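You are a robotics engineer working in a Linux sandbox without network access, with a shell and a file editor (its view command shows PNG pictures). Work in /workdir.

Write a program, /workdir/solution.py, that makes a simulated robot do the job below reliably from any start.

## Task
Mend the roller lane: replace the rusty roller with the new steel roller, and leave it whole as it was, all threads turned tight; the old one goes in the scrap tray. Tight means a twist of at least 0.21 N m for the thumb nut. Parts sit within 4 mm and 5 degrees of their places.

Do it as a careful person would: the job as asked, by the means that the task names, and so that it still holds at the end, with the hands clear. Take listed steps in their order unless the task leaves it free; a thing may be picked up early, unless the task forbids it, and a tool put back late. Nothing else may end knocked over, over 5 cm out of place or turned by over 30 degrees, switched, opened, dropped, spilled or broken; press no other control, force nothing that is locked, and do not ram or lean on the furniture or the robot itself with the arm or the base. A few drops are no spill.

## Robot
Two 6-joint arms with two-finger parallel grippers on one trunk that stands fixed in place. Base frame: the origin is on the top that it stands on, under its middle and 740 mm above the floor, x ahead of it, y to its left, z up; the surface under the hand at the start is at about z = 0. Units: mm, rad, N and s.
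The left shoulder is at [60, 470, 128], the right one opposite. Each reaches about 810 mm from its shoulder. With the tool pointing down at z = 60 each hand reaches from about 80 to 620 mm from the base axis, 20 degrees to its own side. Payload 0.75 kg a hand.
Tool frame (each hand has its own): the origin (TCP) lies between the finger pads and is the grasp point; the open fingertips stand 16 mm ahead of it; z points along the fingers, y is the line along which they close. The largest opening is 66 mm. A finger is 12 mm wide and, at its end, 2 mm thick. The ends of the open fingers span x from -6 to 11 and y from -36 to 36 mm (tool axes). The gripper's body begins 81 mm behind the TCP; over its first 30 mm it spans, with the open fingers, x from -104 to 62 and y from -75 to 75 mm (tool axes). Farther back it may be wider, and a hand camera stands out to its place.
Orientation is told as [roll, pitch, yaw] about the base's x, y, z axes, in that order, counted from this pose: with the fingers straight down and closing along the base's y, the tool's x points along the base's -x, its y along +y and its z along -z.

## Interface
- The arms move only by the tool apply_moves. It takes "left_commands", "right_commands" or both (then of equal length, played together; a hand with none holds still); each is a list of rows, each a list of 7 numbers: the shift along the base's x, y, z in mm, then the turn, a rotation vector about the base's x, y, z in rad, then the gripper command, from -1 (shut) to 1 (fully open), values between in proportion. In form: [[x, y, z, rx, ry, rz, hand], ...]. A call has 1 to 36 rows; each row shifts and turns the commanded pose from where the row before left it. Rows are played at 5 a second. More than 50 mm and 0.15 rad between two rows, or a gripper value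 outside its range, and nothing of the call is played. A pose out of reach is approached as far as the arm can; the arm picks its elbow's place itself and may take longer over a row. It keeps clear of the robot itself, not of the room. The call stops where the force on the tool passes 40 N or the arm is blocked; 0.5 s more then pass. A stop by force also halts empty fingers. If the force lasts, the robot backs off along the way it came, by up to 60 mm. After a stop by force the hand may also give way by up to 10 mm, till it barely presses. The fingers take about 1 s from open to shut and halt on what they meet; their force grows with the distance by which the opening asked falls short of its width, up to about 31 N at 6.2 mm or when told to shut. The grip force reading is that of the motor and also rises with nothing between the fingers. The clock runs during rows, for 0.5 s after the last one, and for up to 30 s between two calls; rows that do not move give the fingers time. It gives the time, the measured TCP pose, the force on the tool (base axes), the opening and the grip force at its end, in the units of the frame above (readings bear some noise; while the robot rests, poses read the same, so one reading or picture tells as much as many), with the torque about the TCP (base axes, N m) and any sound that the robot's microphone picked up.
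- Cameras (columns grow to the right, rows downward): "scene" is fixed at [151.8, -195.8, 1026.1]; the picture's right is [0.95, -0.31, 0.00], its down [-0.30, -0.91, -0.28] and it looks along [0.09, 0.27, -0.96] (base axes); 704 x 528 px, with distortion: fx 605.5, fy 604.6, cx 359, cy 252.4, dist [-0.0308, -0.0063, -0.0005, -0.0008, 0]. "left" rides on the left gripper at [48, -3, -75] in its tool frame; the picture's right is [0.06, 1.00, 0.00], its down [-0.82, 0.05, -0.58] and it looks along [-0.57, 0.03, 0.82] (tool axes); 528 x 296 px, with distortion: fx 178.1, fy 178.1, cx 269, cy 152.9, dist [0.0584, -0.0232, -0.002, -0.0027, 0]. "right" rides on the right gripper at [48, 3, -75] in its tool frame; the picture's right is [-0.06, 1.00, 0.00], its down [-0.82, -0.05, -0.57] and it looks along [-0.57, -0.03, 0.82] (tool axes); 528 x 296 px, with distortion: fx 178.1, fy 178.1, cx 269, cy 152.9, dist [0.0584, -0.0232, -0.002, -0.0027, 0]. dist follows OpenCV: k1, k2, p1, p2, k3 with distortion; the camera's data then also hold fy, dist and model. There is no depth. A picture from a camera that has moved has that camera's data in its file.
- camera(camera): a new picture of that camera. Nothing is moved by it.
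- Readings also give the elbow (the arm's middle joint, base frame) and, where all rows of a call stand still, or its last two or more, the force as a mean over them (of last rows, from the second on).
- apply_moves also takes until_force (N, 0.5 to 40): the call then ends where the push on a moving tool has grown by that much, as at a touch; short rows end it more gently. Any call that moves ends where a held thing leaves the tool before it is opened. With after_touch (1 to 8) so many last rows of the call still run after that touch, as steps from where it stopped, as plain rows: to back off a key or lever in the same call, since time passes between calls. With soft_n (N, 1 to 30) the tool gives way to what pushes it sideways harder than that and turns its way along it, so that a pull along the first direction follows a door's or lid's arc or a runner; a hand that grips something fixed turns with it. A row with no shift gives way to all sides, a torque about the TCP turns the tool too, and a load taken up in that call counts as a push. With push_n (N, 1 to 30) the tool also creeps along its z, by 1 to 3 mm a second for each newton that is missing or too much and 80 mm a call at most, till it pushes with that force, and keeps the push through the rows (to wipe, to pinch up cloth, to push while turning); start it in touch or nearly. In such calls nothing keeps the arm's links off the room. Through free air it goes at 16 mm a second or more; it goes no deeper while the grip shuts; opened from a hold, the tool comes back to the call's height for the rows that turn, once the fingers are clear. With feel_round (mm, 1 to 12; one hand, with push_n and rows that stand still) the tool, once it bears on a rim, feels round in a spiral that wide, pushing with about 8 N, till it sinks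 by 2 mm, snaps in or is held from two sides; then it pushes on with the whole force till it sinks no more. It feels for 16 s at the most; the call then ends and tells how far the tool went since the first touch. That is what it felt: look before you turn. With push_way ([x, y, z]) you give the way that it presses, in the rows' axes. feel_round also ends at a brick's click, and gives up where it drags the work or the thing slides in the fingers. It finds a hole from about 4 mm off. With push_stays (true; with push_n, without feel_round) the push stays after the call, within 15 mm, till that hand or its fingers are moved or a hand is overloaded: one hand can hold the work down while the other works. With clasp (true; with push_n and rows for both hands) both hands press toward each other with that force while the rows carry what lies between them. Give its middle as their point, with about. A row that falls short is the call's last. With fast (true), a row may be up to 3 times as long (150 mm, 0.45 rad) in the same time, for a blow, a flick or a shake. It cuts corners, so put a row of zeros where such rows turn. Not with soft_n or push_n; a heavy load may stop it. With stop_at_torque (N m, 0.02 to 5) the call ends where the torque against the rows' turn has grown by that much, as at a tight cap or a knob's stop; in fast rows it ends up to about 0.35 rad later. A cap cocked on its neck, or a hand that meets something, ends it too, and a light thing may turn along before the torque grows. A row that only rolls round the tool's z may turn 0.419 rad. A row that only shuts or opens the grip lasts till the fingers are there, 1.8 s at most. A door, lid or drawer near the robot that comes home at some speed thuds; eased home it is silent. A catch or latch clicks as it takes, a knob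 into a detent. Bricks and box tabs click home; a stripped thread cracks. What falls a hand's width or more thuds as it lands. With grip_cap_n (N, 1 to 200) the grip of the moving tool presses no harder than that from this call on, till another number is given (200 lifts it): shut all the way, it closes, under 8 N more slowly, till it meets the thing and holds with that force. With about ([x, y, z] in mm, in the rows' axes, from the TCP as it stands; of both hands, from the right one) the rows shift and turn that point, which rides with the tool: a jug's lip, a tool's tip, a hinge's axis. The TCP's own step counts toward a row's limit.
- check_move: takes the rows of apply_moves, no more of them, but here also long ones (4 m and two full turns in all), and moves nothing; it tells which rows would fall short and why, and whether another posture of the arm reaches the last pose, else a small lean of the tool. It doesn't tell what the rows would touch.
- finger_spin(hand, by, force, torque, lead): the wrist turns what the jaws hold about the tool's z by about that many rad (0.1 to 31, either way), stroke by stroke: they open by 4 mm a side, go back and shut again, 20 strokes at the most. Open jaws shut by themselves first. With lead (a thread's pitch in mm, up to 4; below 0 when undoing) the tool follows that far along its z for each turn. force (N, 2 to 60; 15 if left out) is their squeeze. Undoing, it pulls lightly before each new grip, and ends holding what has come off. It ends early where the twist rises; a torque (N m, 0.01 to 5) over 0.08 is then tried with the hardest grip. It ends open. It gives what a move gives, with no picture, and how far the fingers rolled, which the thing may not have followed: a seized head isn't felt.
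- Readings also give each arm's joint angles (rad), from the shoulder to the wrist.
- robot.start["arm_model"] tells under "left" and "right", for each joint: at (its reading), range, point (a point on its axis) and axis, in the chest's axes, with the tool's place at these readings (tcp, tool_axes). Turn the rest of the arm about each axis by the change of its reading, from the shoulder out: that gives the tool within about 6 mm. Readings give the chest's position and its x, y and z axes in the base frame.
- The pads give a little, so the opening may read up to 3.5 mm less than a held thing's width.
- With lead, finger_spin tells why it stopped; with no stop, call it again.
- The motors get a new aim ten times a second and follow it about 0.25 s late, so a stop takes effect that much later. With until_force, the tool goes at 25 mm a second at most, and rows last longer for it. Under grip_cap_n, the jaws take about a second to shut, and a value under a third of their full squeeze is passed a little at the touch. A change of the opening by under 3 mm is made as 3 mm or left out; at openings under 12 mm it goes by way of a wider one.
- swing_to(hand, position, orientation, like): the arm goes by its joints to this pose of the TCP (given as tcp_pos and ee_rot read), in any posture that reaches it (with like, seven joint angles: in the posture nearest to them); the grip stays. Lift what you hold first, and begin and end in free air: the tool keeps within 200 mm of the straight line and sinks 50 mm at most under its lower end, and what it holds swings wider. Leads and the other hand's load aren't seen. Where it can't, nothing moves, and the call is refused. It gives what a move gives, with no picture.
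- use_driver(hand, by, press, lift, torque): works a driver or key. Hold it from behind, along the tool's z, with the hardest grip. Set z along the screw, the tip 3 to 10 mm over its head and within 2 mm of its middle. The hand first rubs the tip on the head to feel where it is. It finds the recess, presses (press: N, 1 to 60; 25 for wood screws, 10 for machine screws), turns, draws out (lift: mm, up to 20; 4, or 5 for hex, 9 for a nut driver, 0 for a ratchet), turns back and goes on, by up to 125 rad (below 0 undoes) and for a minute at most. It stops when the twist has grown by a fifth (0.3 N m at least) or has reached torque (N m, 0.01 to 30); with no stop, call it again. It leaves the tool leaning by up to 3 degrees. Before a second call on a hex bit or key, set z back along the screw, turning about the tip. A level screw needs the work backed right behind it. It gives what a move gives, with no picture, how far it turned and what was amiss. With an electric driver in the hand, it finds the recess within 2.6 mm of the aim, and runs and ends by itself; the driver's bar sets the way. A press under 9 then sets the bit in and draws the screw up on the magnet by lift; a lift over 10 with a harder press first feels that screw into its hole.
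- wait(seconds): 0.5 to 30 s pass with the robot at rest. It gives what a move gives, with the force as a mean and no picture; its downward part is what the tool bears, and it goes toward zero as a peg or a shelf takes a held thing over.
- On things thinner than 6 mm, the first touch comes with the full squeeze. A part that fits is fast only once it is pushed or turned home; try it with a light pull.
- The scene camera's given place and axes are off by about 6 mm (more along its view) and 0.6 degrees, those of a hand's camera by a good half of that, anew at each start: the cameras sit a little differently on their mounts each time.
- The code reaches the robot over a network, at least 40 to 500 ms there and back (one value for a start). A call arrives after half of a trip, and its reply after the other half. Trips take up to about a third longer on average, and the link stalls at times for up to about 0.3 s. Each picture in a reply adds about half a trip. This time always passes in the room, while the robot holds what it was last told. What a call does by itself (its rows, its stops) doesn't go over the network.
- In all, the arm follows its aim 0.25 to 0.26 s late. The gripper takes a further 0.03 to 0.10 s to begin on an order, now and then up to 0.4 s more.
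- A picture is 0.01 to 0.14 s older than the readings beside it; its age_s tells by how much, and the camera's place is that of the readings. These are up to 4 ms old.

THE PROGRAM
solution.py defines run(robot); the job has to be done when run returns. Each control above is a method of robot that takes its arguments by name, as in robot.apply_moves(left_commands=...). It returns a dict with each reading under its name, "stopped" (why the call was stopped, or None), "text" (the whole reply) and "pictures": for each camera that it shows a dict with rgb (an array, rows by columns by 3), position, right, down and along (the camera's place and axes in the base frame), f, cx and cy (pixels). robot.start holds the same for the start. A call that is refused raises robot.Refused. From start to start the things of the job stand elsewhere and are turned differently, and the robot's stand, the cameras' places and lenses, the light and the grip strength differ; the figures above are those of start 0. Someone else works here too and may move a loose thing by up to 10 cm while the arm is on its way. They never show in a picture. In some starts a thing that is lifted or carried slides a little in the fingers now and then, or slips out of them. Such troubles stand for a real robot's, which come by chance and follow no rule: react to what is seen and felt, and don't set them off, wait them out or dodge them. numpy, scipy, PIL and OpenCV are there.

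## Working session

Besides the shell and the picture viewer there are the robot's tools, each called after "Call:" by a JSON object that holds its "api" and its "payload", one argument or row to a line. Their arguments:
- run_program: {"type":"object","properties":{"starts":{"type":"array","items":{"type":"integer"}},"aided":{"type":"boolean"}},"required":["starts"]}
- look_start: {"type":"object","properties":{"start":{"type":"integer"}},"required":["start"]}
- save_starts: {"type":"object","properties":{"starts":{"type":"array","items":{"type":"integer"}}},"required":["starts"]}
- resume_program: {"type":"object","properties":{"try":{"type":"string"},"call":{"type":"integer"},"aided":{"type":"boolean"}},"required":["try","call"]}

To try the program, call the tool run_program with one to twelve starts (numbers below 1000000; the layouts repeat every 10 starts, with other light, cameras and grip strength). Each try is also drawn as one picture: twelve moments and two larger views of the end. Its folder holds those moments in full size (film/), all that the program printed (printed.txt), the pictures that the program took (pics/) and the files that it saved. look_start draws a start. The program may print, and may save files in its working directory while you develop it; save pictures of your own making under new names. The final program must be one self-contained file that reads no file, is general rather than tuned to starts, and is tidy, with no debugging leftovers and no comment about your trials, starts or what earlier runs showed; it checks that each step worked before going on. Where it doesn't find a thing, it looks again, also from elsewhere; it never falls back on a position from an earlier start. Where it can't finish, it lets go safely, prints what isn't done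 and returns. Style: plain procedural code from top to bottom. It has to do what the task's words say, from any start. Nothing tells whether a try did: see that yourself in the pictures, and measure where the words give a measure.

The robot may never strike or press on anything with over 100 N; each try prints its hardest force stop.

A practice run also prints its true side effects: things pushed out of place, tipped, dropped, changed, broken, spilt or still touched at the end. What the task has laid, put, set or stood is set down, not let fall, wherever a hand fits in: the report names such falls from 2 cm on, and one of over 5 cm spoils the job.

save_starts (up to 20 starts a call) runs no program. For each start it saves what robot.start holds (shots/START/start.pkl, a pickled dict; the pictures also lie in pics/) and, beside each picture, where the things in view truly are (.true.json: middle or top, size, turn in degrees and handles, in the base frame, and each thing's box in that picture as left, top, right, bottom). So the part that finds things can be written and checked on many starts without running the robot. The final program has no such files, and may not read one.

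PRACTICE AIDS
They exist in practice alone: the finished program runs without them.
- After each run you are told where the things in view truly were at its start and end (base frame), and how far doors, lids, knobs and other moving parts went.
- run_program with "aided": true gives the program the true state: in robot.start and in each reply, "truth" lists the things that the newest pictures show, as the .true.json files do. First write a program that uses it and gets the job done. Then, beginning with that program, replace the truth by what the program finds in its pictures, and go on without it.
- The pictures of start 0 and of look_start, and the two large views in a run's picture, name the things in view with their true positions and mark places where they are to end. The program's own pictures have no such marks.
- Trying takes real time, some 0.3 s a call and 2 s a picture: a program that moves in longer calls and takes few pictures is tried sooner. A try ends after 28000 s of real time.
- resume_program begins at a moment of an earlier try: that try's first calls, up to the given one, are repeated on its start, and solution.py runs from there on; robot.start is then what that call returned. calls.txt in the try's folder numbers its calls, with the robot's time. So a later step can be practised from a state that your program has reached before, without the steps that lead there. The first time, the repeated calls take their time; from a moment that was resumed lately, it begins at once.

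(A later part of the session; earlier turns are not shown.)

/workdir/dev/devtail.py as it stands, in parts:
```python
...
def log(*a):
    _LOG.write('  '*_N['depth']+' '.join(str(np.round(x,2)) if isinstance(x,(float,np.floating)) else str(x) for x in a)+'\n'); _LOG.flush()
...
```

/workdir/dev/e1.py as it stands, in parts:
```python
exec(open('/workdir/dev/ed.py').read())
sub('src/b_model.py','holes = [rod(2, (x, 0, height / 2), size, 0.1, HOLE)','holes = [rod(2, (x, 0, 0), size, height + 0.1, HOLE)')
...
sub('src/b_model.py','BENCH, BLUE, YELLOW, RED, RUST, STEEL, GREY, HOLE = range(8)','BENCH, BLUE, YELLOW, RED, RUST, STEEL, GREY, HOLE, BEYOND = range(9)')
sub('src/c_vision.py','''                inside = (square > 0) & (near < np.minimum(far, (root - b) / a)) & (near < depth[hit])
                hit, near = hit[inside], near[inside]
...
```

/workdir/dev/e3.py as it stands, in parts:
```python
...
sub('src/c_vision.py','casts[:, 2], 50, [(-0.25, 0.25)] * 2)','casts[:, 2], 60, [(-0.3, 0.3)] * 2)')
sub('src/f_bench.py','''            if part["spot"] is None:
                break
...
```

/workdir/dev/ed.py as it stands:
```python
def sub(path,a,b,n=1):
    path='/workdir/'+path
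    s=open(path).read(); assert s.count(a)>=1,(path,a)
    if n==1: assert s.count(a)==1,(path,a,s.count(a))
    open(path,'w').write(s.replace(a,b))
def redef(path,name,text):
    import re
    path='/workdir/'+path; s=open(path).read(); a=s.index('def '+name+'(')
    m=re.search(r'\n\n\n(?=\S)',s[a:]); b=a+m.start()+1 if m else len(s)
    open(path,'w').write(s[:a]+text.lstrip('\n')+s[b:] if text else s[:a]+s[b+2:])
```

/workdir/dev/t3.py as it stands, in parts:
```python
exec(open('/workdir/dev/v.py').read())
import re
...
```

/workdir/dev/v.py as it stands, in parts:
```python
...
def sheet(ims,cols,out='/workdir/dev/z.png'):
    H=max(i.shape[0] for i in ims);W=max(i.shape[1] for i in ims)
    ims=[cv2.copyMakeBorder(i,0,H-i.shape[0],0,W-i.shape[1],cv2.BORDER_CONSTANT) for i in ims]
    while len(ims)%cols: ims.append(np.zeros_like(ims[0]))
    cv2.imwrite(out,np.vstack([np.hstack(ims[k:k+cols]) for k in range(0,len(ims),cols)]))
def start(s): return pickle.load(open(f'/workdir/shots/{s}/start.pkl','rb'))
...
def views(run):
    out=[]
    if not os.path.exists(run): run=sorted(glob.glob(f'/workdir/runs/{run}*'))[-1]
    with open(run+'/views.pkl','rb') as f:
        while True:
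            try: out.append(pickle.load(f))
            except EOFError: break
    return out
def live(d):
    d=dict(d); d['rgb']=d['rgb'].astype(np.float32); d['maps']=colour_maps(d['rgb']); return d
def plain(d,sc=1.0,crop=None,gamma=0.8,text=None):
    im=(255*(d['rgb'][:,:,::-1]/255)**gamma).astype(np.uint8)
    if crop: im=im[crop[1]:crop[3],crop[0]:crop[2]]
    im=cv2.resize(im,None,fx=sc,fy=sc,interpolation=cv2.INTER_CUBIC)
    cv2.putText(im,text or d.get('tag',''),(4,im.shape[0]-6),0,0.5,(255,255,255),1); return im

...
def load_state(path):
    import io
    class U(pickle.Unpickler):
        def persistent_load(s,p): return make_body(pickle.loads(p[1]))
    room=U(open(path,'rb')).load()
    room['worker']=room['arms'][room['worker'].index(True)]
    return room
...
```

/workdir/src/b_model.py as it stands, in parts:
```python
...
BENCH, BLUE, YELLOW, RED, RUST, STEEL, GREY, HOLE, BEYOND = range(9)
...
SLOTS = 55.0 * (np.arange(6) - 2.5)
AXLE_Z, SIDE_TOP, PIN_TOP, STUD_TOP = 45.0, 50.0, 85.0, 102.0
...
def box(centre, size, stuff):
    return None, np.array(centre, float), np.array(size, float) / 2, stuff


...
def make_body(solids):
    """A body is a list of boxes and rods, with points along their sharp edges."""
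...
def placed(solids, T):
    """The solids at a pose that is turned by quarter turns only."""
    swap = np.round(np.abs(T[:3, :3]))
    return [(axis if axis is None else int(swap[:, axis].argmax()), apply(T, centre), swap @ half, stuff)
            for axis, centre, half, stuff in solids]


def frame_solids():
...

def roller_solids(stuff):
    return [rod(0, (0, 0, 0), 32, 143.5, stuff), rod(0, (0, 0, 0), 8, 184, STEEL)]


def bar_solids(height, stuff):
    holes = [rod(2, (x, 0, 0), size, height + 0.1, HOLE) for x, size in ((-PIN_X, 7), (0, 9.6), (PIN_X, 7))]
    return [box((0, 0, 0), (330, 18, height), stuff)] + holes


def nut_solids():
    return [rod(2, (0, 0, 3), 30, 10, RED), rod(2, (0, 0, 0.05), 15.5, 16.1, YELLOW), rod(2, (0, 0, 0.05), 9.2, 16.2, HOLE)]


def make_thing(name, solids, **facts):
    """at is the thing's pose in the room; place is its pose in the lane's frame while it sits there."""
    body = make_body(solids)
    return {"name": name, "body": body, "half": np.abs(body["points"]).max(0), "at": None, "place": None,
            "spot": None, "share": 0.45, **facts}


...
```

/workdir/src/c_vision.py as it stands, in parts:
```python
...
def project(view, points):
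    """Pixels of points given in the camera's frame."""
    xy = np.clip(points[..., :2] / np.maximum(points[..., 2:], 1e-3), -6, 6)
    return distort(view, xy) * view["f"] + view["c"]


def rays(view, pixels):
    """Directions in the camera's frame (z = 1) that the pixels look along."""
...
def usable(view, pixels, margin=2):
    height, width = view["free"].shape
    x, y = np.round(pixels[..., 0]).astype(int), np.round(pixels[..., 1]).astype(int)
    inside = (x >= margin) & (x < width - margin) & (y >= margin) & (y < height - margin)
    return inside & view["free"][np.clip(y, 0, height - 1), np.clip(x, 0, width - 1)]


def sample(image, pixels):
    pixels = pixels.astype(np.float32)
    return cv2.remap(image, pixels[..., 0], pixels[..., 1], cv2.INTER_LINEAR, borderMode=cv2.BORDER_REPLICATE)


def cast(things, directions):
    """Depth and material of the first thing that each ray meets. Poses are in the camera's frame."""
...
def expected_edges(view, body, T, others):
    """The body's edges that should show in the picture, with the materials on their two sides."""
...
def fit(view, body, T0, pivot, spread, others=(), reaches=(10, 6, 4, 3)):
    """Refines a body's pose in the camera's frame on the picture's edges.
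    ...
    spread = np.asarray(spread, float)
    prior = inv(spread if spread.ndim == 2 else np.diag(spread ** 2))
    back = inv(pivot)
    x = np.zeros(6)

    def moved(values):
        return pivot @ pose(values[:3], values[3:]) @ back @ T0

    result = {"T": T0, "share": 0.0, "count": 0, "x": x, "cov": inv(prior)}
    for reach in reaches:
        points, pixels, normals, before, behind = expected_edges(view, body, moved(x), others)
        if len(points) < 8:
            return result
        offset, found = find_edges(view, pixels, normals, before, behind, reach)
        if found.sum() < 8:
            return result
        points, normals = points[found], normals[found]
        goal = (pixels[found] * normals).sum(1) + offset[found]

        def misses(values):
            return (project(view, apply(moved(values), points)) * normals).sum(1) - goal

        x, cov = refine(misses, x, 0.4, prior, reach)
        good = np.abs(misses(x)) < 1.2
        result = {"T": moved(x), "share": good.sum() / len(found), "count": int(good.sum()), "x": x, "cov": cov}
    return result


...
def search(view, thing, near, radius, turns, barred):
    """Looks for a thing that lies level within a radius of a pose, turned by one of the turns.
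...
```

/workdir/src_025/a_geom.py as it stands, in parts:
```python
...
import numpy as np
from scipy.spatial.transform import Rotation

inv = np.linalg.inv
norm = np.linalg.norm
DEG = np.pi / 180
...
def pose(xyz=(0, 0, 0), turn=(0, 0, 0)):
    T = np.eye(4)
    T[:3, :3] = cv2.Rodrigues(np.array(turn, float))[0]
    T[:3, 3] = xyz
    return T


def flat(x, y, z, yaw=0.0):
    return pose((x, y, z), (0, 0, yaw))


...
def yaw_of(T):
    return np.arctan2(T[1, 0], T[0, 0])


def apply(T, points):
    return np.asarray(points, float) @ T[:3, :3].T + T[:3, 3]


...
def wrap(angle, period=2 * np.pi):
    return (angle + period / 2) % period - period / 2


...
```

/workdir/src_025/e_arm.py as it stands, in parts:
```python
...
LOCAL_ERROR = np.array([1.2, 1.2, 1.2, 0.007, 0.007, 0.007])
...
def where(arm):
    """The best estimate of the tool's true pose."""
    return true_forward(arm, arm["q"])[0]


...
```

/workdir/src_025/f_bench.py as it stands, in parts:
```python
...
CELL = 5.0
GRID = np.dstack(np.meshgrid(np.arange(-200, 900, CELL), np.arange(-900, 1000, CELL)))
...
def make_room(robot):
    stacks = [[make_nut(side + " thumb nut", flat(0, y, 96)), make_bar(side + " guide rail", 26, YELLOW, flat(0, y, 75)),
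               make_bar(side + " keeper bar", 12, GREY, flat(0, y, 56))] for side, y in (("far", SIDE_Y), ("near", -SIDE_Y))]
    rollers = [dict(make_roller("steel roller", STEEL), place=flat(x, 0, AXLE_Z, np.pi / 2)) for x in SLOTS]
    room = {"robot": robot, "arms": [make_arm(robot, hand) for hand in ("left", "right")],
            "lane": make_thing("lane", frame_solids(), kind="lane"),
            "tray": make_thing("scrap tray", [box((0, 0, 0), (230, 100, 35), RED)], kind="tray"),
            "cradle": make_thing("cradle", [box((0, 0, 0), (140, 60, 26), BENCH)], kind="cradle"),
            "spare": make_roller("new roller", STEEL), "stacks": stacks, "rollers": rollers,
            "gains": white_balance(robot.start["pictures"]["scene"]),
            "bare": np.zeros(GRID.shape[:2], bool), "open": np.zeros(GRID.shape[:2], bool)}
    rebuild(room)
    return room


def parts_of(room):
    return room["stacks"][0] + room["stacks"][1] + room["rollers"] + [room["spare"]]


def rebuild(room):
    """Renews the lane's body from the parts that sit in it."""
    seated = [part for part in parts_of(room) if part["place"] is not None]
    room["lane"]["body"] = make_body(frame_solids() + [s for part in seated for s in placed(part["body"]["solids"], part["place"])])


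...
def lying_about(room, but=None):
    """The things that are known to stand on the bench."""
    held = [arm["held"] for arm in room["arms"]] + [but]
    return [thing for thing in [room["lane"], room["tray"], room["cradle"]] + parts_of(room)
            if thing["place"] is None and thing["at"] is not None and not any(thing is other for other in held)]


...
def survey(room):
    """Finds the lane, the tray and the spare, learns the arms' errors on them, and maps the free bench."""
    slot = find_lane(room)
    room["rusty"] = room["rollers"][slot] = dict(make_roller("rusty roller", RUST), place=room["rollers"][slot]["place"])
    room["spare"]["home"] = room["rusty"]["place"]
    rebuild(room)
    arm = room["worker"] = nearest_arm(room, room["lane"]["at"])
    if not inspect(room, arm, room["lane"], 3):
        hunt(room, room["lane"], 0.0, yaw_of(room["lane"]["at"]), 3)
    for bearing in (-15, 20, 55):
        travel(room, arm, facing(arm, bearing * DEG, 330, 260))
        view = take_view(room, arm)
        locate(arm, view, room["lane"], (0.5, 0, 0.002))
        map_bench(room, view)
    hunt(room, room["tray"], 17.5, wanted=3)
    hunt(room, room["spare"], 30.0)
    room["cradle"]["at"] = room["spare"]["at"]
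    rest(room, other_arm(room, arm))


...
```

```bash
cd /workdir && cat > dev/e2.py <<'E'
exec(open('/workdir/dev/ed.py').read())
s=open('/workdir/src/b_model.py').read()
s=s[:s.index('def make_thing(')]+'''def shape(solids, turn=(0, 0, 0), **facts):
    """One of the ways in which a thing can lie. hold is the grasp point, width what the fingers then span."""
    body = make_body(placed(solids, pose(turn=turn)))
    return {"body": body, "half": np.abs(body["points"]).max(0), "upright": not any(turn), **facts}


def make_thing(name, shapes, **facts):
    """at is the thing's pose in the room; place is its pose in the lane's frame while it sits there."""
    return {"name": name, "shapes": shapes, **shapes[0], "at": None, "place": None, "home": None, "spot": None,
            "fallen": False, "share": 0.45, **facts}


def make_roller(name, stuff, home=None):
    shapes = [shape(roller_solids(stuff), kind="roller", width=32, hold=flat(2, 0, 8))]
    return make_thing(name, shapes, stuff=stuff, gap=12, home=home, place=home, share=0.3 if stuff == STEEL else 0.4)


def make_bar(name, height, stuff, home):
    solids = bar_solids(height, stuff)
    shapes = [shape(solids, kind="bar", width=18, hold=flat(3.8, 0, 9.5 if height > 20 else 12.5)),
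              shape(solids, (np.pi / 2, 0, 0), kind="bar", width=height, hold=flat(3.8, 0, 10.5))]
    return make_thing(name, shapes, stuff=stuff, gap=16, home=home, place=home)


def make_nut(name, home):
    """On its rim, a nut is handled like a short roller."""
    shapes = [shape(nut_solids(), kind="nut", width=30, hold=flat(0, 0, 11.5)),
              shape(nut_solids(), (0, np.pi / 2, 0), kind="roller", width=30, hold=flat(5, 0, 10)),
              shape(nut_solids(), (0, np.pi, 0), kind="nut", width=30, hold=flat(2, 0, 10))]
    return make_thing(name, shapes, stuff=RED, gap=12, home=home, place=home)
'''
open('/workdir/src/b_model.py','w').write(s)
sub('src/f_bench.py','''[dict(make_roller("steel roller", STEEL), place=flat(x, 0, AXLE_Z, np.pi / 2)) for x in SLOTS]''','''[make_roller("steel roller", STEEL, flat(x, 0, AXLE_Z, np.pi / 2)) for x in SLOTS]''')
sub('src/f_bench.py','''make_thing("lane", frame_solids(), kind="lane")''','''make_thing("lane", [shape(frame_solids(), kind="lane")])''')
sub('src/f_bench.py','''[box((0, 0, 0), (230, 100, 35), RED)], kind="tray")''','''[shape([box((0, 0, 0), (230, 100, 35), RED)], kind="tray")])''')
sub('src/f_bench.py','''[box((0, 0, 0), (140, 60, 26), BENCH)], kind="cradle")''','''[shape([box((0, 0, 0), (140, 60, 26), BENCH)], kind="cradle")])''')
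sub('src/f_bench.py','''dict(make_roller("rusty roller", RUST), place=room["rollers"][slot]["place"])''','''make_roller("rusty roller", RUST, room["rollers"][slot]["home"])''')
sub('src/f_bench.py','''room["spare"]["home"] = room["rusty"]["place"]''','''room["spare"]["home"] = room["rusty"]["home"]''')
E
python3 dev/e2.py && cat > src/i_fallen.py <<'E'



# ---------------------------------------------------------------- finding a part that has fallen

LEVELS = np.arange(4.0, 150, 8)
SPACE = np.vstack([np.dstack([GRID, np.full(GRID.shape[:2], z)]) for z in LEVELS])


def traces(room, view, stuff):
    """For each cell above the bench: 1 if the picture shows this material there and no known thing accounts for it,
    -1 if it shows another, 0 if it does not tell."""
    eye = inv(view["T"])
    pixels = np.dstack(np.meshgrid(*(np.arange(0, size, 2) for size in view["free"].shape[::-1])))
    depth, material = cast([(thing["body"], eye @ thing["at"]) for thing in lying_about(room)], rays(view, pixels).reshape(-1, 3))
    known = cv2.dilate(np.float32(material == stuff).reshape(pixels.shape[:2]), np.ones((3, 3)))
    seen = apply(eye, SPACE)
    places = project(view, seen)
    sign = sample(np.minimum(2 * view["maps"][stuff][::2, ::2] - 1, 1 - known), places / 2)
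    hidden = seen[..., 2] > sample(np.float32(np.minimum(depth, 1e4)).reshape(known.shape), places / 2)
    tells = usable(view, places) & (seen[..., 2] > 0.3 * norm(seen, axis=2)) & ((sign > 0) | ~hidden)
    return (sign * tells).reshape(len(LEVELS), *GRID.shape[:2])


def best_match(volume, part, last):
    """The place, heading and slope at which a part best fills a volume of traces, and its score."""
    rng = np.random.default_rng(0)
    length, width, _ = part["shapes"][0]["body"]["solids"][0][2]
    inner = np.c_[np.linspace(4 - length, length - 4, 17), np.tile([-0.4, 0.4], 9)[:17] * width]
    outer = np.vstack([inner[::2] * [1, 0] + [0, side * (width + 16)] for side in (-1, 1)] + [[[-length - 16, 0], [length + 16, 0]]] * 2)

    def values(lines, offsets):
        yaw, slope = lines[:, 3:4], lines[:, 4:5]
        along, across = offsets[:, 0] * np.cos(slope), offsets[:, 1]
        x = lines[:, 0:1] + along * np.cos(yaw) - across * np.sin(yaw)
        y = lines[:, 1:2] + along * np.sin(yaw) + across * np.cos(yaw)
        z = lines[:, 2:3] - offsets[:, 0] * np.sin(slope)
        cells = [np.maximum(z - LEVELS[0], 0) / 8, (y - GRID[0, 0, 1]) / CELL, (x - GRID[0, 0, 0]) / CELL]
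        return np.where(z > 0, map_coordinates(volume, cells, order=1), -1)

    seeds = SPACE.reshape(-1, 3)[np.flatnonzero(volume > min(0.4, 0.8 * volume.max() - 0.01))]
    lines = np.c_[rng.choice(seeds, 40000), rng.uniform(0, np.pi, 40000), rng.normal(0, 0.2, 40000) * rng.integers(2, size=40000)]
    for spread in np.geomspace(10, 1, 9):
        scores = values(lines, inner).mean(1) - np.maximum(values(lines, outer), 0).mean(1)
        scores -= norm(lines[:, :2] - last[:2, 3], axis=1) / 2500 + 0.1 * np.abs(lines[:, 4])
        best = lines[np.argsort(-scores)[:400]]
        lines = np.repeat(best, 10, 0) + rng.normal(size=(4000, 5)) * spread * np.r_[1, 1, 0.7, 0.7 / length, 0.5 / length]
    x, y, z, yaw, slope = best[0]
    return flat(x, y, z, yaw_of(last) + wrap(yaw - yaw_of(last), np.pi)) @ pose(turn=(0, slope * np.cos(np.pi * np.round((yaw - yaw_of(last)) / np.pi)), 0)), scores.max()
E
sed -i 's/^from scipy.spatial.transform import Rotation/from scipy.ndimage import map_coordinates\nfrom scipy.spatial.transform import Rotation/' src/a_geom.py
cat > dev/drops.py <<'E'
exec(open('/workdir/dev/v.py').read())
import re
def fresh(old):
    """a room of the present format from an old checkpoint"""
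    room=dict(old)
    def cp(new,o):
        new['at'],new['place']=o['at'],o['place']; new['home']=o.get('home'); return new
    room['stacks']=[[cp(make_nut(s[0]['name'],None),s[0]),cp(make_bar(s[1]['name'],26,YELLOW,None),s[1]),cp(make_bar(s[2]['name'],12,GREY,None),s[2])] for s in old['stacks']]
    room['rollers']=[cp(make_roller(r['name'],RUST if 'rusty' in r['name'] else STEEL),r) for r in old['rollers']]
    room['spare']=cp(make_roller('new roller',STEEL),old['spare'])
    rebuild(room); return room
def cases():
    for r in sorted(glob.glob('/workdir/runs/021_start[1-9]')):
        V=None; L=open(r+'/log.txt').read().split('\n') if os.path.exists(r+'/log.txt') else []
        for i,l in enumerate(L):
            if 'FALLEN' in l:
                V=V or views(r)
                n=int(re.search(r'CHECKPOINT (\d+)',L[i-1]).group(1)); room=fresh(load_state(f'{r}/state_{n}.pkl'))
                name,a,b=room['dropped']; part=[p for p in parts_of(room) if p['name']==name][0]
                tr=eval(l[l.index('[(') if '[(' in l else -2:])
                last=part['at']; part['at']=None
                vs=[]
                for v in V[a:b]: vs.append(live(v))
                yield r[-1],a,room,part,last,vs,tr
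def tilt(T): return np.degrees(np.arccos(T[2,2]))
if __name__=='__main__':
    for s,a,room,part,last,vs,tr in cases():
        t=time.time()
        E=[traces(room,v,part['stuff']) for v in vs]
        vol=sum(E)/(sum(np.abs(e) for e in E)+1); t1=time.time()
        at,sc=best_match(vol,part,last)
        near=min(tr,key=lambda t:norm(np.array(t[0])-at[:3,3])) if tr else None
        print(s,a,part['name'].ljust(16),np.round(np.r_[at[:3,3],yaw_of(at)/DEG,tilt(at)]),round(sc,2),near,np.round(at[:3,3]-near[0]) if near else '',f'{t1-t:.1f} {time.time()-t1:.1f}')
E
python3 dev/drops.py
```

```text
1 25 far thumb nut    [ 350. -165.    4.  -31.    0.] 0.35 ([309.0, 197.0, 16.0], 166.0, 90) [  41. -362.  -12.] 0.7 0.2
1 33 far guide rail   [ 441.  196.   20. -111.    0.] 0.76 ([426.0, 204.0, 13.0], -110.0, 180) [15. -8.  7.] 0.7 0.2
1 41 far keeper bar   [551. 348.   4. -79.   0.] 0.72 ([534.0, 354.0, 6.0], -78.0, 180) [17. -6. -2.] 0.7 0.2
1 57 near thumb nut   [358. -90.  44. 142.   0.] 0.22 ([309.0, 197.0, 16.0], 166.0, 90) [  49. -287.   28.] 0.7 0.2
1 65 near guide rail  [ 145.  321.   15. -113.    0.] 0.67 ([132.0, 330.0, 13.0], -113.0, 0) [13. -9.  2.] 0.7 0.2
1 73 near keeper bar  [ 231.  290.   57. -112.    1.] 0.75 ([217.0, 294.0, 56.0], -111.0, 0) [14. -4.  1.] 0.7 0.2
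1 81 rusty roller     [314. 149.  76. -13.   0.] 0.72 ([299.0, 156.0, 72.0], -107.0, 97) [15. -7.  4.] 0.7 0.2
1 96 new roller       [ 240.    9.   20. -132.    0.] 0.78 ([229.0, 16.0, 16.0], -39.0, 90) [11. -7.  4.] 0.6 0.2
2 25 far thumb nut    [428. 288.  81. 108.  26.] 0.52 ([426.0, 284.0, 96.0], 179.0, 0) [  2.   4. -15.] 0.7 0.2
2 33 far guide rail   [185. 146.  25. -98.   2.] 0.75 ([187.0, 143.0, 13.0], -98.0, 0) [-2.  3. 12.] 0.6 0.2
2 41 far keeper bar   [432. 476.   2. -72.   0.] 0.69 ([429.0, 467.0, 6.0], -72.0, 0) [ 3.  9. -4.] 0.6 0.2
2 61 near thumb nut   [749. 321.  52.  11.   0.] 0.23 ([221.0, 209.0, 10.0], -38.0, 27) [528. 112.  42.] 0.6 0.2
2 69 near guide rail  [211. 240.  23. -98.   0.] 0.76 ([219.0, 230.0, 26.0], -97.0, 108) [-8. 10. -3.] 0.6 0.2
2 77 near keeper bar  [503. 389.   3. -88.   0.] 0.69 ([500.0, 379.0, 11.0], -88.0, 133) [ 3. 10. -8.] 0.6 0.2
2 85 rusty roller     [ 32. 324.  20.  28.   0.] 0.5 ([25.0, 319.0, 16.0], 120.0, 90) [7. 5. 4.] 0.6 0.2
2 94 new roller       [ 371.  -20.   36. -144.    1.] 0.78 ([376.0, -32.0, 21.0], -57.0, 86) [-5. 12. 15.] 0.6 0.2
3 26 far thumb nut    [266.  74. 108.  34.   0.] 0.36 ([192.0, 199.0, 96.0], -77.0, 0) [  74. -125.   12.] 0.6 0.2
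3 35 far guide rail   [452. 398.  13. -80.   0.] 0.78 ([450.0, 406.0, 9.0], -81.0, 90) [ 2. -8.  4.] 0.6 0.2
3 43 far keeper bar   [364. 226.  53. -76.   1.] 0.72 ([358.0, 238.0, 56.0], -77.0, 0) [  6. -12.  -3.] 0.6 0.2
3 59 near thumb nut   [244. -97.  44.  37.   0.] 0.48 ([75.0, 283.0, 8.0], 174.0, 180) [ 169. -380.   36.] 0.6 0.2
3 67 near guide rail  [197. 186.  74. -77.   1.] 0.76 ([192.0, 199.0, 75.0], -77.0, 0) [  5. -13.  -1.] 0.6 0.2
3 75 near keeper bar  [257. 227.  64. -62.   1.] 0.69 ([250.0, 236.0, 67.0], -63.0, 0) [ 7. -9. -3.] 0.6 0.2
3 92 new roller       [ 258.  -39.   36. -138.    0.] 0.79 ([261.0, -34.0, 25.0], -46.0, 83) [-3. -5. 11.] 0.6 0.2
6 25 far thumb nut    [503. 303.   9. -27.  50.] 0.45 ([515.0, 309.0, 8.0], 52.0, 180) [-12.  -6.   1.] 0.6 0.2
6 34 far guide rail   [476. 314.  12. -89.   0.] 0.78 ([472.0, 324.0, 13.0], -89.0, 0) [  4. -10.  -1.] 0.6 0.2
6 42 far keeper bar   [329. 500.  31. -89.   7.] 0.61 ([326.0, 518.0, 38.0], -90.0, 11) [  3. -18.  -7.] 0.6 0.2
6 58 near thumb nut   [ 333. -170.    1.   35.    0.] 0.23 None  0.6 0.2
6 66 near guide rail  [ 196.  236.   76. -100.    0.] 0.76 None  0.6 0.2
6 86 near keeper bar  [221. 175.  68. -83.   0.] 0.75 ([222.0, 184.0, 67.0], -83.0, 0) [-1. -9.  1.] 0.6 0.2
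6 103 new roller       [  92. -202.   68.  -29.    0.] 0.46 ([54.0, -294.0, 16.0], -116.0, 90) [38. 92. 52.] 0.6 0.2
7 25 far thumb nut    [ 309. -121.   20.   -8.    0.] 0.35 ([260.0, 168.0, 8.0], 150.0, 0) [  49. -289.   12.] 0.6 0.2
7 33 far guide rail   [446. 250.  20. -82.   0.] 0.75 ([447.0, 246.0, 13.0], -83.0, 0) [-1.  4.  7.] 0.6 0.2
7 41 far keeper bar   [320. 189. 100. -88.  14.] 0.7 ([320.0, 190.0, 107.0], -89.0, 13) [-0. -1. -7.] 0.7 0.2
7 57 near thumb nut   [169. 132.  45.  90.   0.] 0.53 ([167.0, 135.0, 60.0], -90.0, 88) [  2.  -3. -15.] 0.6 0.2
7 65 near guide rail  [145. 190.  76. -88.   0.] 0.77 ([148.0, 191.0, 75.0], -89.0, 0) [-3. -1.  1.] 0.6 0.2
7 73 near keeper bar  [261. 289.  65. -97.   1.] 0.65 ([263.0, 287.0, 67.0], -98.0, 0) [-2.  2. -2.] 0.6 0.2
7 84 new roller       [ 364.  -29.   36. -137.    0.] 0.78 ([370.0, -38.0, 22.0], -58.0, 85) [-6.  9. 14.] 0.6 0.2
8 26 far thumb nut    [698.  96.   1. 161.   1.] 0.29 ([401.0, 290.0, 8.0], 20.0, 180) [ 297. -194.   -7.] 0.7 0.2
8 34 far guide rail   [ 447.  309.    7. -103.    0.] 0.75 ([441.0, 298.0, 9.0], -103.0, 90) [ 6. 11. -2.] 0.6 0.2
8 42 far keeper bar   [103. 144.   1. -89.   0.] 0.77 ([101.0, 132.0, 6.0], -90.0, 0) [ 2. 12. -5.] 0.7 0.2
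8 58 near thumb nut   [203. 304.  84.  83.   1.] 0.56 ([201.0, 292.0, 104.0], -155.0, 0) [  2.  12. -20.] 0.7 0.2
8 70 rusty roller     [127. 142.  15. -90.   0.] 0.8 ([126.0, 135.0, 16.0], 1.0, 90) [ 1.  7. -1.] 0.7 0.2
8 79 new roller       [ 300.   33.   28. -126.    0.] 0.78 ([303.0, 19.0, 16.0], -34.0, 90) [-3. 14. 12.] 0.6 0.2
```

```bash
cd /workdir && cat > dev/e3.py <<'E'
exec(open('/workdir/dev/ed.py').read())
sub('src/b_model.py','''def roller_solids(''','''def tray_solids():
    walls = [box((0, y, 0), (230, 3, 35), RED) for y in (-48.5, 48.5)] + [box((x, 0, 0), (3, 100, 35), RED) for x in (-113.5, 113.5)]
    return walls + [box((0, 0, -16), (230, 100, 3), RED)]


def roller_solids(''')
sub('src/f_bench.py','''shape([box((0, 0, 0), (230, 100, 35), RED)], kind="tray")''','''shape(tray_solids(), kind="tray")''')
sub('src/i_fallen.py','''    sign = sample(np.minimum(2 * view["maps"][stuff][::2, ::2] - 1, 1 - known), places / 2)
    hidden = seen[..., 2] > sample(np.float32(np.minimum(depth, 1e4)).reshape(known.shape), places / 2)
    tells = usable(view, places) & (seen[..., 2] > 0.3 * norm(seen, axis=2)) & ((sign > 0) | ~hidden)
''','''    colour = cv2.morphologyEx(view["maps"][stuff][::2, ::2], cv2.MORPH_CLOSE, np.ones((9, 9) if stuff == RED else (1, 1)))
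    sign = sample(np.minimum(2 * colour - 1, 1 - known), places / 2)
    hidden = seen[..., 2] > sample(np.float32(np.minimum(depth, 1e4)).reshape(known.shape), places / 2)
    tells = usable(view, places) & (seen[..., 2] > 0.3 * norm(seen, axis=2)) & ~hidden
''')
sub('dev/drops.py',"    rebuild(room); return room","    room['tray']=dict(make_thing('scrap tray',[shape(tray_solids(),kind='tray')]),at=old['tray']['at']); room['cradle']=dict(old['cradle'],at=None)\n    rebuild(room); return room")
E
python3 dev/e3.py; python3 dev/drops.py | grep "nut\|roller"; cat > dev/t2.py <<'E'
exec(open('/workdir/dev/v.py').read())
ims=[]
for r,a in (('runs/021_start1',57),('runs/021_start3',26),('runs/021_start7',25),('runs/021_start8',26)):
    V=views(r); ims+=[plain(V[a+k],0.9) for k in range(4)]
sheet(ims,4)
E
python3 dev/t2.py
```

```text
1 25 far thumb nut    [324. 194.  20.  73.  74.] 0.51 ([309.0, 197.0, 16.0], 166.0, 90) [15. -3.  4.] 0.7 0.2
1 57 near thumb nut   [319. 194.  24.  71.  69.] 0.37 ([309.0, 197.0, 16.0], 166.0, 90) [10. -3.  8.] 0.7 0.2
1 81 rusty roller     [311. 150.  75. -11.   1.] 0.72 ([299.0, 156.0, 72.0], -107.0, 97) [12. -6.  3.] 0.6 0.2
1 96 new roller       [ 241.   11.   20. -132.    0.] 0.78 ([229.0, 16.0, 16.0], -39.0, 90) [12. -5.  4.] 0.6 0.2
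2 25 far thumb nut    [429. 292.  93.  -9.   2.] 0.75 ([426.0, 284.0, 96.0], 179.0, 0) [ 3.  8. -3.] 0.6 0.2
2 61 near thumb nut   [220. 222.  21. -14.  50.] 0.68 ([221.0, 209.0, 10.0], -38.0, 27) [-1. 13. 11.] 0.6 0.2
2 85 rusty roller     [ 30. 330.  12.  21.  10.] 0.5 ([25.0, 319.0, 16.0], 120.0, 90) [ 5. 11. -4.] 0.6 0.2
2 94 new roller       [ 379.  -19.   28. -146.    0.] 0.78 ([376.0, -32.0, 21.0], -57.0, 86) [ 3. 13.  7.] 0.6 0.2
3 26 far thumb nut    [408. 382.   1.  73.   0.] 0.6 ([409.0, 382.0, 8.0], 67.0, 180) [-1. -0. -7.] 0.6 0.2
3 59 near thumb nut   [ 81. 279.   3. 104.   1.] 0.59 ([75.0, 283.0, 8.0], 174.0, 180) [ 6. -4. -5.] 0.6 0.2
3 92 new roller       [ 259.  -39.   36. -137.    0.] 0.79 ([261.0, -34.0, 25.0], -46.0, 83) [-2. -5. 11.] 0.6 0.2
6 25 far thumb nut    [508. 298.   1. 104.   0.] 0.61 ([515.0, 309.0, 8.0], 52.0, 180) [ -7. -11.  -7.] 0.6 0.2
6 58 near thumb nut   [148. 231.   4. -19.   0.] 0.74 None  0.6 0.2
6 103 new roller       [521. 114.  84.  37.   1.] 0.46 ([265.0, 155.0, 45.0], -100.0, 90) [256. -41.  39.] 0.6 0.2
7 25 far thumb nut    [740. 391.  76.  -2.   1.] 0.22 ([260.0, 168.0, 8.0], 150.0, 0) [480. 223.  68.] 0.6 0.2
7 57 near thumb nut   [166. 138.  52.  93.   0.] 0.52 ([167.0, 135.0, 60.0], -90.0, 88) [-1.  3. -8.] 0.6 0.2
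7 84 new roller       [ 366.  -29.   36. -133.    0.] 0.78 ([370.0, -38.0, 22.0], -58.0, 85) [-4.  9. 14.] 0.6 0.2
8 26 far thumb nut    [403. 304.   9. 177.  50.] 0.45 ([401.0, 290.0, 8.0], 20.0, 180) [ 2. 14.  1.] 0.6 0.2
8 58 near thumb nut   [205. 302. 100.   7.   1.] 0.78 ([201.0, 292.0, 104.0], -155.0, 0) [ 4. 10. -4.] 0.6 0.2
8 70 rusty roller     [125. 142.  12. -89.   0.] 0.8 ([126.0, 135.0, 16.0], 1.0, 90) [-1.  7. -4.] 0.6 0.2
8 79 new roller       [ 302.   32.   28. -124.    0.] 0.78 ([303.0, 19.0, 16.0], -34.0, 90) [-1. 13. 12.] 0.6 0.2
```

View /workdir/dev/z.png

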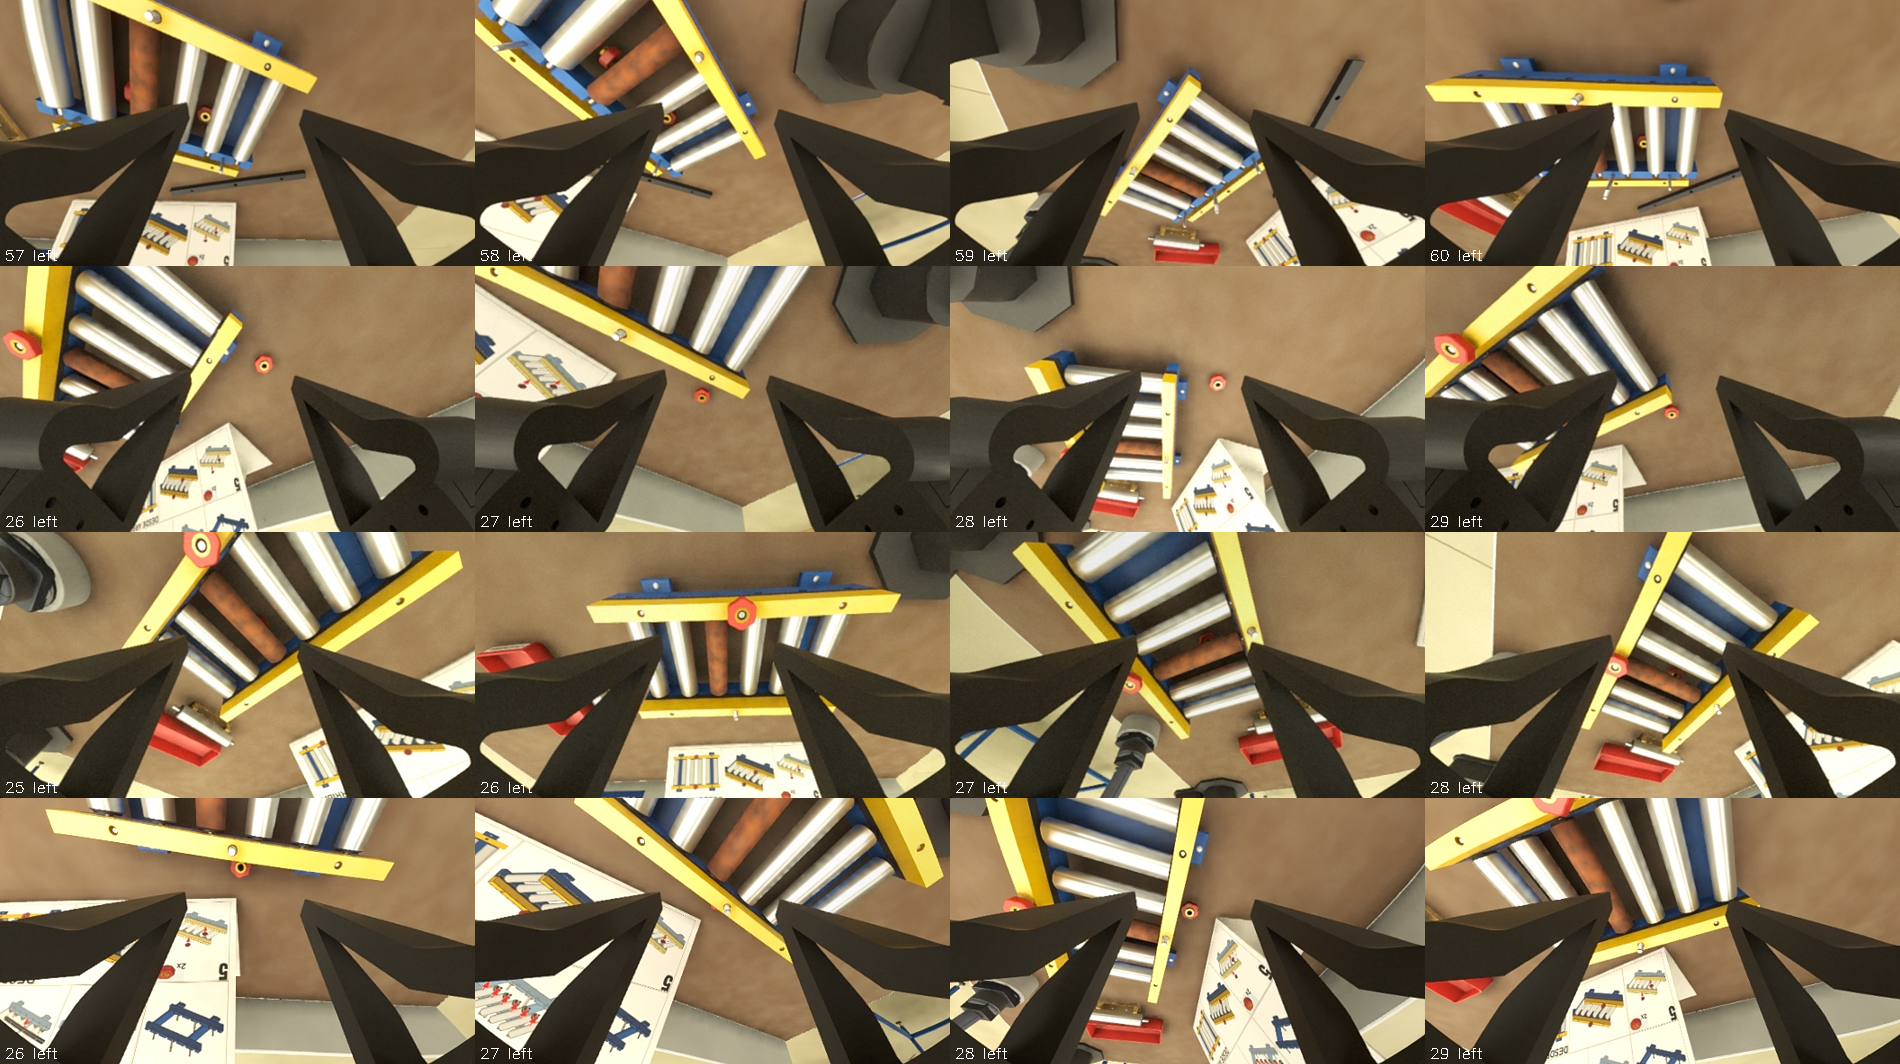

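```bash
cd /workdir && cat > dev/e4.py <<'E'
exec(open('/workdir/dev/ed.py').read())
sub('src/c_vision.py','''    result = {"T": T0, "share": 0.0, "count": 0, "x": x, "cov": inv(prior)}
    for reach in reaches:
        points, pixels, normals, before, behind = expected_edges(view, body, moved(x), others)
''','''    result = {"T": T0, "share": 0.0, "count": 0, "x": x, "cov": inv(prior)}
    for reach in reaches:
        points, pixels, normals, before, behind = expected_edges(view, body, moved(x), others)
        result["expected"] = len(points)
''')
sub('src/c_vision.py','''        result = {"T": moved(x), "share": good.sum() / len(found), "count": int(good.sum()), "x": x, "cov": cov}
''','''        result.update(T=moved(x), share=good.sum() / len(found), count=int(good.sum()), x=x, cov=cov)
''')
s=open('/workdir/src/i_fallen.py').read()
s=s[:s.index('def best_match')]+'''def best_match(volume, part, last):
    """The place, heading and slope at which a part best fills a volume of traces, and its score."""
    rng = np.random.default_rng(0)
    length, width, _ = part["shapes"][0]["body"]["solids"][0][2]
    inner = np.c_[np.linspace(4 - length, length - 4, 17), np.resize([-0.4 * width, 0.4 * width], 17)]
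    outer = np.vstack([inner[::2] * [1, 0] + [0, side * (width + 16)] for side in (-1, 1)] + [[-length - 16, 0], [length + 16, 0]] * 2)

    def values(lines, offsets):
        x, y, z, yaw, slope = lines.T[:, :, None]
        level = x + 1j * y + (offsets[:, 0] * np.cos(slope) + 1j * offsets[:, 1]) * np.exp(1j * yaw)
        z = z - offsets[:, 0] * np.sin(slope)
        cells = [np.maximum(z - LEVELS[0], 0) / LEVEL, (level.imag - GRID[0, 0, 1]) / CELL, (level.real - GRID[0, 0, 0]) / CELL]
        return np.where(z > 3, map_coordinates(volume, cells, order=1), -1)

    seeds = rng.choice(SPACE.reshape(-1, 3)[volume.ravel() >= min(0.4, volume.max())], 40000)
    slopes = rng.normal(0, 0.2, len(seeds)) * rng.integers(2, size=len(seeds))
    lines = np.c_[seeds, yaw_of(last) + rng.uniform(-0.5, 0.5, len(seeds)) * np.pi, slopes]
    for spread in np.geomspace(10, 1, 9):
        lines[:, 4] *= length > 2 * width
        scores = values(lines, inner).mean(1) - np.maximum(values(lines, outer), 0).mean(1)
        scores -= norm(lines[:, :2] - last[:2, 3], axis=1) / 2500 + 0.1 * np.abs(lines[:, 4])
        best = lines[np.argsort(-scores)[:400]]
        lines = np.repeat(best, 10, 0) + rng.normal(size=(4000, 5)) * spread * [1, 1, 0.7, 0.7 / length, 0.5 / length]
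    return flat(*best[0, :4]) @ pose(turn=(0, best[0, 4], 0)), scores.max()


def fit_fallen(room, views, part, at, spread):
    """Fits a part's whole pose to the pictures in turn. Returns it, and the share of its edges that they show there."""
    cov, counts = np.diag(np.square(spread)), np.array([0, 20])
    for view in views:
        eye = inv(view["T"])
        others = [(thing["body"], eye @ thing["at"]) for thing in lying_about(room, part) if thing is not room["cradle"]]
        result = fit(view, part["body"], eye @ at, eye @ at, cov + np.diag(LOCAL_ERROR ** 2), others)
        if result["share"] > 0.3:
            at, cov = view["T"] @ result["T"], result["cov"]
        counts += result["count"], result["expected"]
    return at, counts[0] / counts[1]


def how_it_lies(room, views, part, guess):
    """Tries each way in which a part may lie at about a pose. Returns the best: its share of edges, shape and pose."""
    tries = []
    for lie in part["shapes"]:
        turns = [(0, 0, 0)]
        if lie["kind"] == "bar":
            turns += [(0.6, 0, 0)]
        elif lie["kind"] == "roller" and not lie["upright"]:
            turns = [(0, 0, yaw) for yaw in np.arange(0, 360, 40) * DEG]
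        spread = np.array([10, 6, 8, 0.25, 0.06, 0.04] if lie["half"][0] > 50 else [6, 6, 8, 0.2, 0.2, 0.3])
        for turn in turns:
            at = guess @ pose(turn=turn)
            for scale in (1, 0.5):
                at, share = fit_fallen(room, views, dict(part, **lie), at, scale * spread)
            tries.append((share, lie, at))
    return max(tries, key=lambda entry: entry[0]), tries
'''
s=s.replace('''LEVELS = np.arange(4.0, 150, 8)''','''LEVEL = 8.0
LEVELS = np.arange(4.0, 150, LEVEL)''')
open('/workdir/src/i_fallen.py','w').write(s)
s=open('/workdir/dev/drops.py').read()
s=s[:s.index("        near=min")]+'''        (sh,lie,T),tries=how_it_lies(room,vs,part,at)
        near=min(tr,key=lambda t:norm(np.array(t[0])-at[:3,3])) if tr else None
        k=lambda l:[x is l for x in part['shapes']].index(True)
        e=Rotation.from_matrix(T[:3,:3]).as_euler('xyz')/DEG
        per=[max(t[0] for t in tries if t[1] is l) for l in part['shapes']]
        print(s,a,part['name'].ljust(15),round(sc,2),'shape',k(lie),np.round(np.r_[T[:3,3],e]),np.round(per,2),near,f'{time.time()-t1:.1f}')
'''
open('/workdir/dev/drops.py','w').write(s)
E
python3 dev/e4.py; python3 dev/drops.py
```

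```text
1 25 far thumb nut   0.26 shape 1 [ 325.  197.   12.    0.   -0. -104.] [0.28 0.57 0.25] ([309.0, 197.0, 16.0], 166.0, 90) 1.6
1 33 far guide rail  0.76 shape 0 [ 440.  199.   12.   -0.    0. -111.] [0.95 0.69] ([426.0, 204.0, 13.0], -110.0, 180) 1.1
1 41 far keeper bar  0.72 shape 1 [549. 348.   5.  87.  -0. -79.] [0.89 0.9 ] ([534.0, 354.0, 6.0], -78.0, 180) 1.1
1 57 near thumb nut  0.34 shape 1 [ 326.  195.   11.    0.   -1. -104.] [0.24 0.51 0.22] ([309.0, 197.0, 16.0], 166.0, 90) 1.0
1 65 near guide rail 0.67 shape 0 [ 147.  327.   14.   -0.   -0. -113.] [0.96 0.51] ([132.0, 330.0, 13.0], -113.0, 0) 1.0
1 73 near keeper bar 0.76 shape 0 [ 232.  290.   55.    1.   -0. -111.] [0.7  0.56] ([217.0, 294.0, 56.0], -111.0, 0) 1.0
1 81 rusty roller    0.72 shape 0 [314. 152.  71.  -1.  -6. -11.] [0.8] ([299.0, 156.0, 72.0], -107.0, 97) 0.3
1 96 new roller      0.78 shape 0 [ 242.   12.   15.   -3.   -0. -129.] [0.65] ([229.0, 16.0, 16.0], -39.0, 90) 0.4
2 25 far thumb nut   0.75 shape 0 [426. 292.  96.  -0.   2. -13.] [0.86 0.53 0.74] ([426.0, 284.0, 96.0], 179.0, 0) 2.2
2 33 far guide rail  0.75 shape 0 [187. 151.  14.  -2.  -0. -98.] [0.96 0.78] ([187.0, 143.0, 13.0], -98.0, 0) 1.1
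2 41 far keeper bar  0.7 shape 0 [429. 475.   5.   1.   0. -72.] [0.92 0.81] ([429.0, 467.0, 6.0], -72.0, 0) 1.1
2 61 near thumb nut  0.68 shape 1 [225. 215.  14.   0.  -7. 146.] [0.44 0.57 0.48] ([221.0, 209.0, 10.0], -38.0, 27) 2.0
2 69 near guide rail 0.76 shape 1 [219. 239.  26.  17.   1. -97.] [0.42 0.57] ([219.0, 230.0, 26.0], -97.0, 108) 1.0
2 77 near keeper bar 0.68 shape 1 [501. 388.   9. -44.   0. -88.] [0.93 0.93] ([500.0, 379.0, 11.0], -88.0, 133) 1.0
2 85 rusty roller    0.5 shape 0 [  26.  322.   25.   -2.   -2. -149.] [0.6] ([25.0, 319.0, 16.0], 120.0, 90) 0.3
2 94 new roller      0.78 shape 0 [ 376.  -24.   20.   -2.   -2. -143.] [0.73] ([376.0, -32.0, 21.0], -57.0, 86) 0.3
3 26 far thumb nut   0.6 shape 2 [415. 379.   2.   4.   1.  73.] [0.56 0.51 0.61] ([409.0, 382.0, 8.0], 67.0, 180) 2.2
3 35 far guide rail  0.78 shape 1 [452. 405.   9.  -2.  -1. -81.] [0.79 0.81] ([450.0, 406.0, 9.0], -81.0, 90) 1.1
3 43 far keeper bar  0.73 shape 0 [362. 235.  53.   7.  -0. -77.] [0.75 0.67] ([358.0, 238.0, 56.0], -77.0, 0) 1.0
3 59 near thumb nut  0.6 shape 2 [ 77. 279.   4.  -1.  -2. -81.] [0.74 0.44 0.77] ([75.0, 283.0, 8.0], 174.0, 180) 1.6
3 67 near guide rail 0.76 shape 0 [196. 196.  75.  -0.  -0. -77.] [0.92 0.54] ([192.0, 199.0, 75.0], -77.0, 0) 1.0
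3 75 near keeper bar 0.67 shape 0 [253. 232.  65.   1.  -0. -63.] [0.74 0.48] ([250.0, 236.0, 67.0], -63.0, 0) 1.0
3 92 new roller      0.78 shape 0 [ 264.  -39.   23.    0.   -7. -138.] [0.73] ([261.0, -34.0, 25.0], -46.0, 83) 0.4
6 25 far thumb nut   0.61 shape 0 [516. 296.  -2.   4.   1.  81.] [0.55 0.51 0.55] ([515.0, 309.0, 8.0], 52.0, 180) 2.0
6 34 far guide rail  0.79 shape 0 [472. 312.  11.  -0.  -0. -89.] [0.96 0.8 ] ([472.0, 324.0, 13.0], -89.0, 0) 1.1
6 42 far keeper bar  0.59 shape 0 [325. 507.  37.  -2. -11. -89.] [0.92 0.85] ([326.0, 518.0, 38.0], -90.0, 11) 1.1
6 58 near thumb nut  0.75 shape 2 [149. 227.   4.  -2.  -3. -17.] [0.67 0.41 0.71] None 2.1
6 66 near guide rail 0.76 shape 0 [ 194.  240.   74.   -1.   -0. -100.] [0.91 0.72] None 1.1
6 86 near keeper bar 0.75 shape 0 [219. 173.  66.  -2.  -0. -83.] [0.79 0.62] ([222.0, 184.0, 67.0], -83.0, 0) 1.1
6 103 new roller      0.46 shape 0 [524. 110.  92.  -0.   1.  36.] [0.19] ([265.0, 155.0, 45.0], -100.0, 90) 0.3
7 25 far thumb nut   0.23 shape 0 [793. 410.  60.   0.   0.  22.] [0. 0. 0.] ([260.0, 168.0, 8.0], 150.0, 0) 0.4
7 33 far guide rail  0.75 shape 0 [445. 255.  13.  -1.   0. -82.] [0.95 0.83] ([447.0, 246.0, 13.0], -83.0, 0) 1.1
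7 41 far keeper bar  0.72 shape 0 [319. 198. 106.   1.  13. -88.] [0.86 0.65] ([320.0, 190.0, 107.0], -89.0, 13) 1.1
7 57 near thumb nut  0.53 shape 1 [166. 139.  57.   0.  -1.  -1.] [0.26 0.55 0.19] ([167.0, 135.0, 60.0], -90.0, 88) 1.5
7 65 near guide rail 0.77 shape 0 [146. 196.  75.   1.  -0. -88.] [0.91 0.73] ([148.0, 191.0, 75.0], -89.0, 0) 1.1
7 73 near keeper bar 0.64 shape 0 [259. 294.  67.  -1.  -0. -97.] [0.79 0.7 ] ([263.0, 287.0, 67.0], -98.0, 0) 1.0
7 84 new roller      0.78 shape 0 [ 371.  -31.   20.   -3.   -3. -137.] [0.61] ([370.0, -38.0, 22.0], -58.0, 85) 0.4
8 26 far thumb nut   0.44 shape 0 [400. 301.  -2.   4.  -3.  58.] [0.64 0.41 0.61] ([401.0, 290.0, 8.0], 20.0, 180) 1.3
8 34 far guide rail  0.75 shape 1 [ 442.  310.    9.   -1.   -1. -103.] [0.73 0.86] ([441.0, 298.0, 9.0], -103.0, 90) 1.1
8 42 far keeper bar  0.76 shape 0 [101. 141.   3.   3.  -0. -90.] [0.84 0.76] ([101.0, 132.0, 6.0], -90.0, 0) 1.1
8 58 near thumb nut  0.78 shape 0 [202. 301. 101.   1.   1.  33.] [0.9  0.45 0.75] ([201.0, 292.0, 104.0], -155.0, 0) 2.1
8 70 rusty roller    0.8 shape 0 [127. 144.  11.   4.  -1. -89.] [0.76] ([126.0, 135.0, 16.0], 1.0, 90) 0.4
8 79 new roller      0.78 shape 0 [ 304.   28.   14.    1.    0. -124.] [0.76] ([303.0, 19.0, 16.0], -34.0, 90) 0.4
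```

```bash
cd /workdir && python3 - <<'E'
import re,glob,numpy as np
out={}
for f in sorted(glob.glob('runs/025_start*/log.txt')+glob.glob('runs/019*/log.txt')):
    L=open(f).read().split('\n')
    for i,l in enumerate(L):
        m=re.match(r'\s*offset_seen \w+ (?:far |near )?(.*) 2.0 ',l)
        if m:
            k=re.search(r'-> \[(.*)\]',L[i+2])
            out.setdefault(m.group(1),[]).append(np.array(k.group(1).split(),float)[:3] if k else np.full(3,np.nan))
for k,v in out.items():
    v=np.array(v); print(k,len(v),np.isnan(v[:,0]).sum(),np.nanmean(v,0).round(2),np.nanstd(v,0).round(2),np.sort(np.linalg.norm(v,axis=1))[-5:].round(1))
E
python3 - <<'E'
import pickle,numpy as np
s=pickle.load(open('/workdir/shots/1000/start.pkl','rb'))
print(np.round(s['arm_model']['left']['range'],2))
E
```

```text
new roller 18 0 [ 0.09  0.27 -0.02] [0.42 0.43 0.3 ] [0.9 0.9 1.  1.1 1.2]
keeper bar 36 0 [-0.61 -0.02  0.1 ] [0.6  0.05 0.36] [1.5 1.6 1.7 1.7 1.7]
guide rail 36 0 [-0.76 -0.03  1.05] [0.62 0.05 0.47] [2.4 2.4 2.4 2.5 2.6]
[[-3.05  3.05]
 [-1.82  1.22]
 [ 0.    0.  ]
 [ 0.03  3.11]
 [-3.05  3.05]
 [-1.83  2.2 ]
 [-3.05  3.05]]
```

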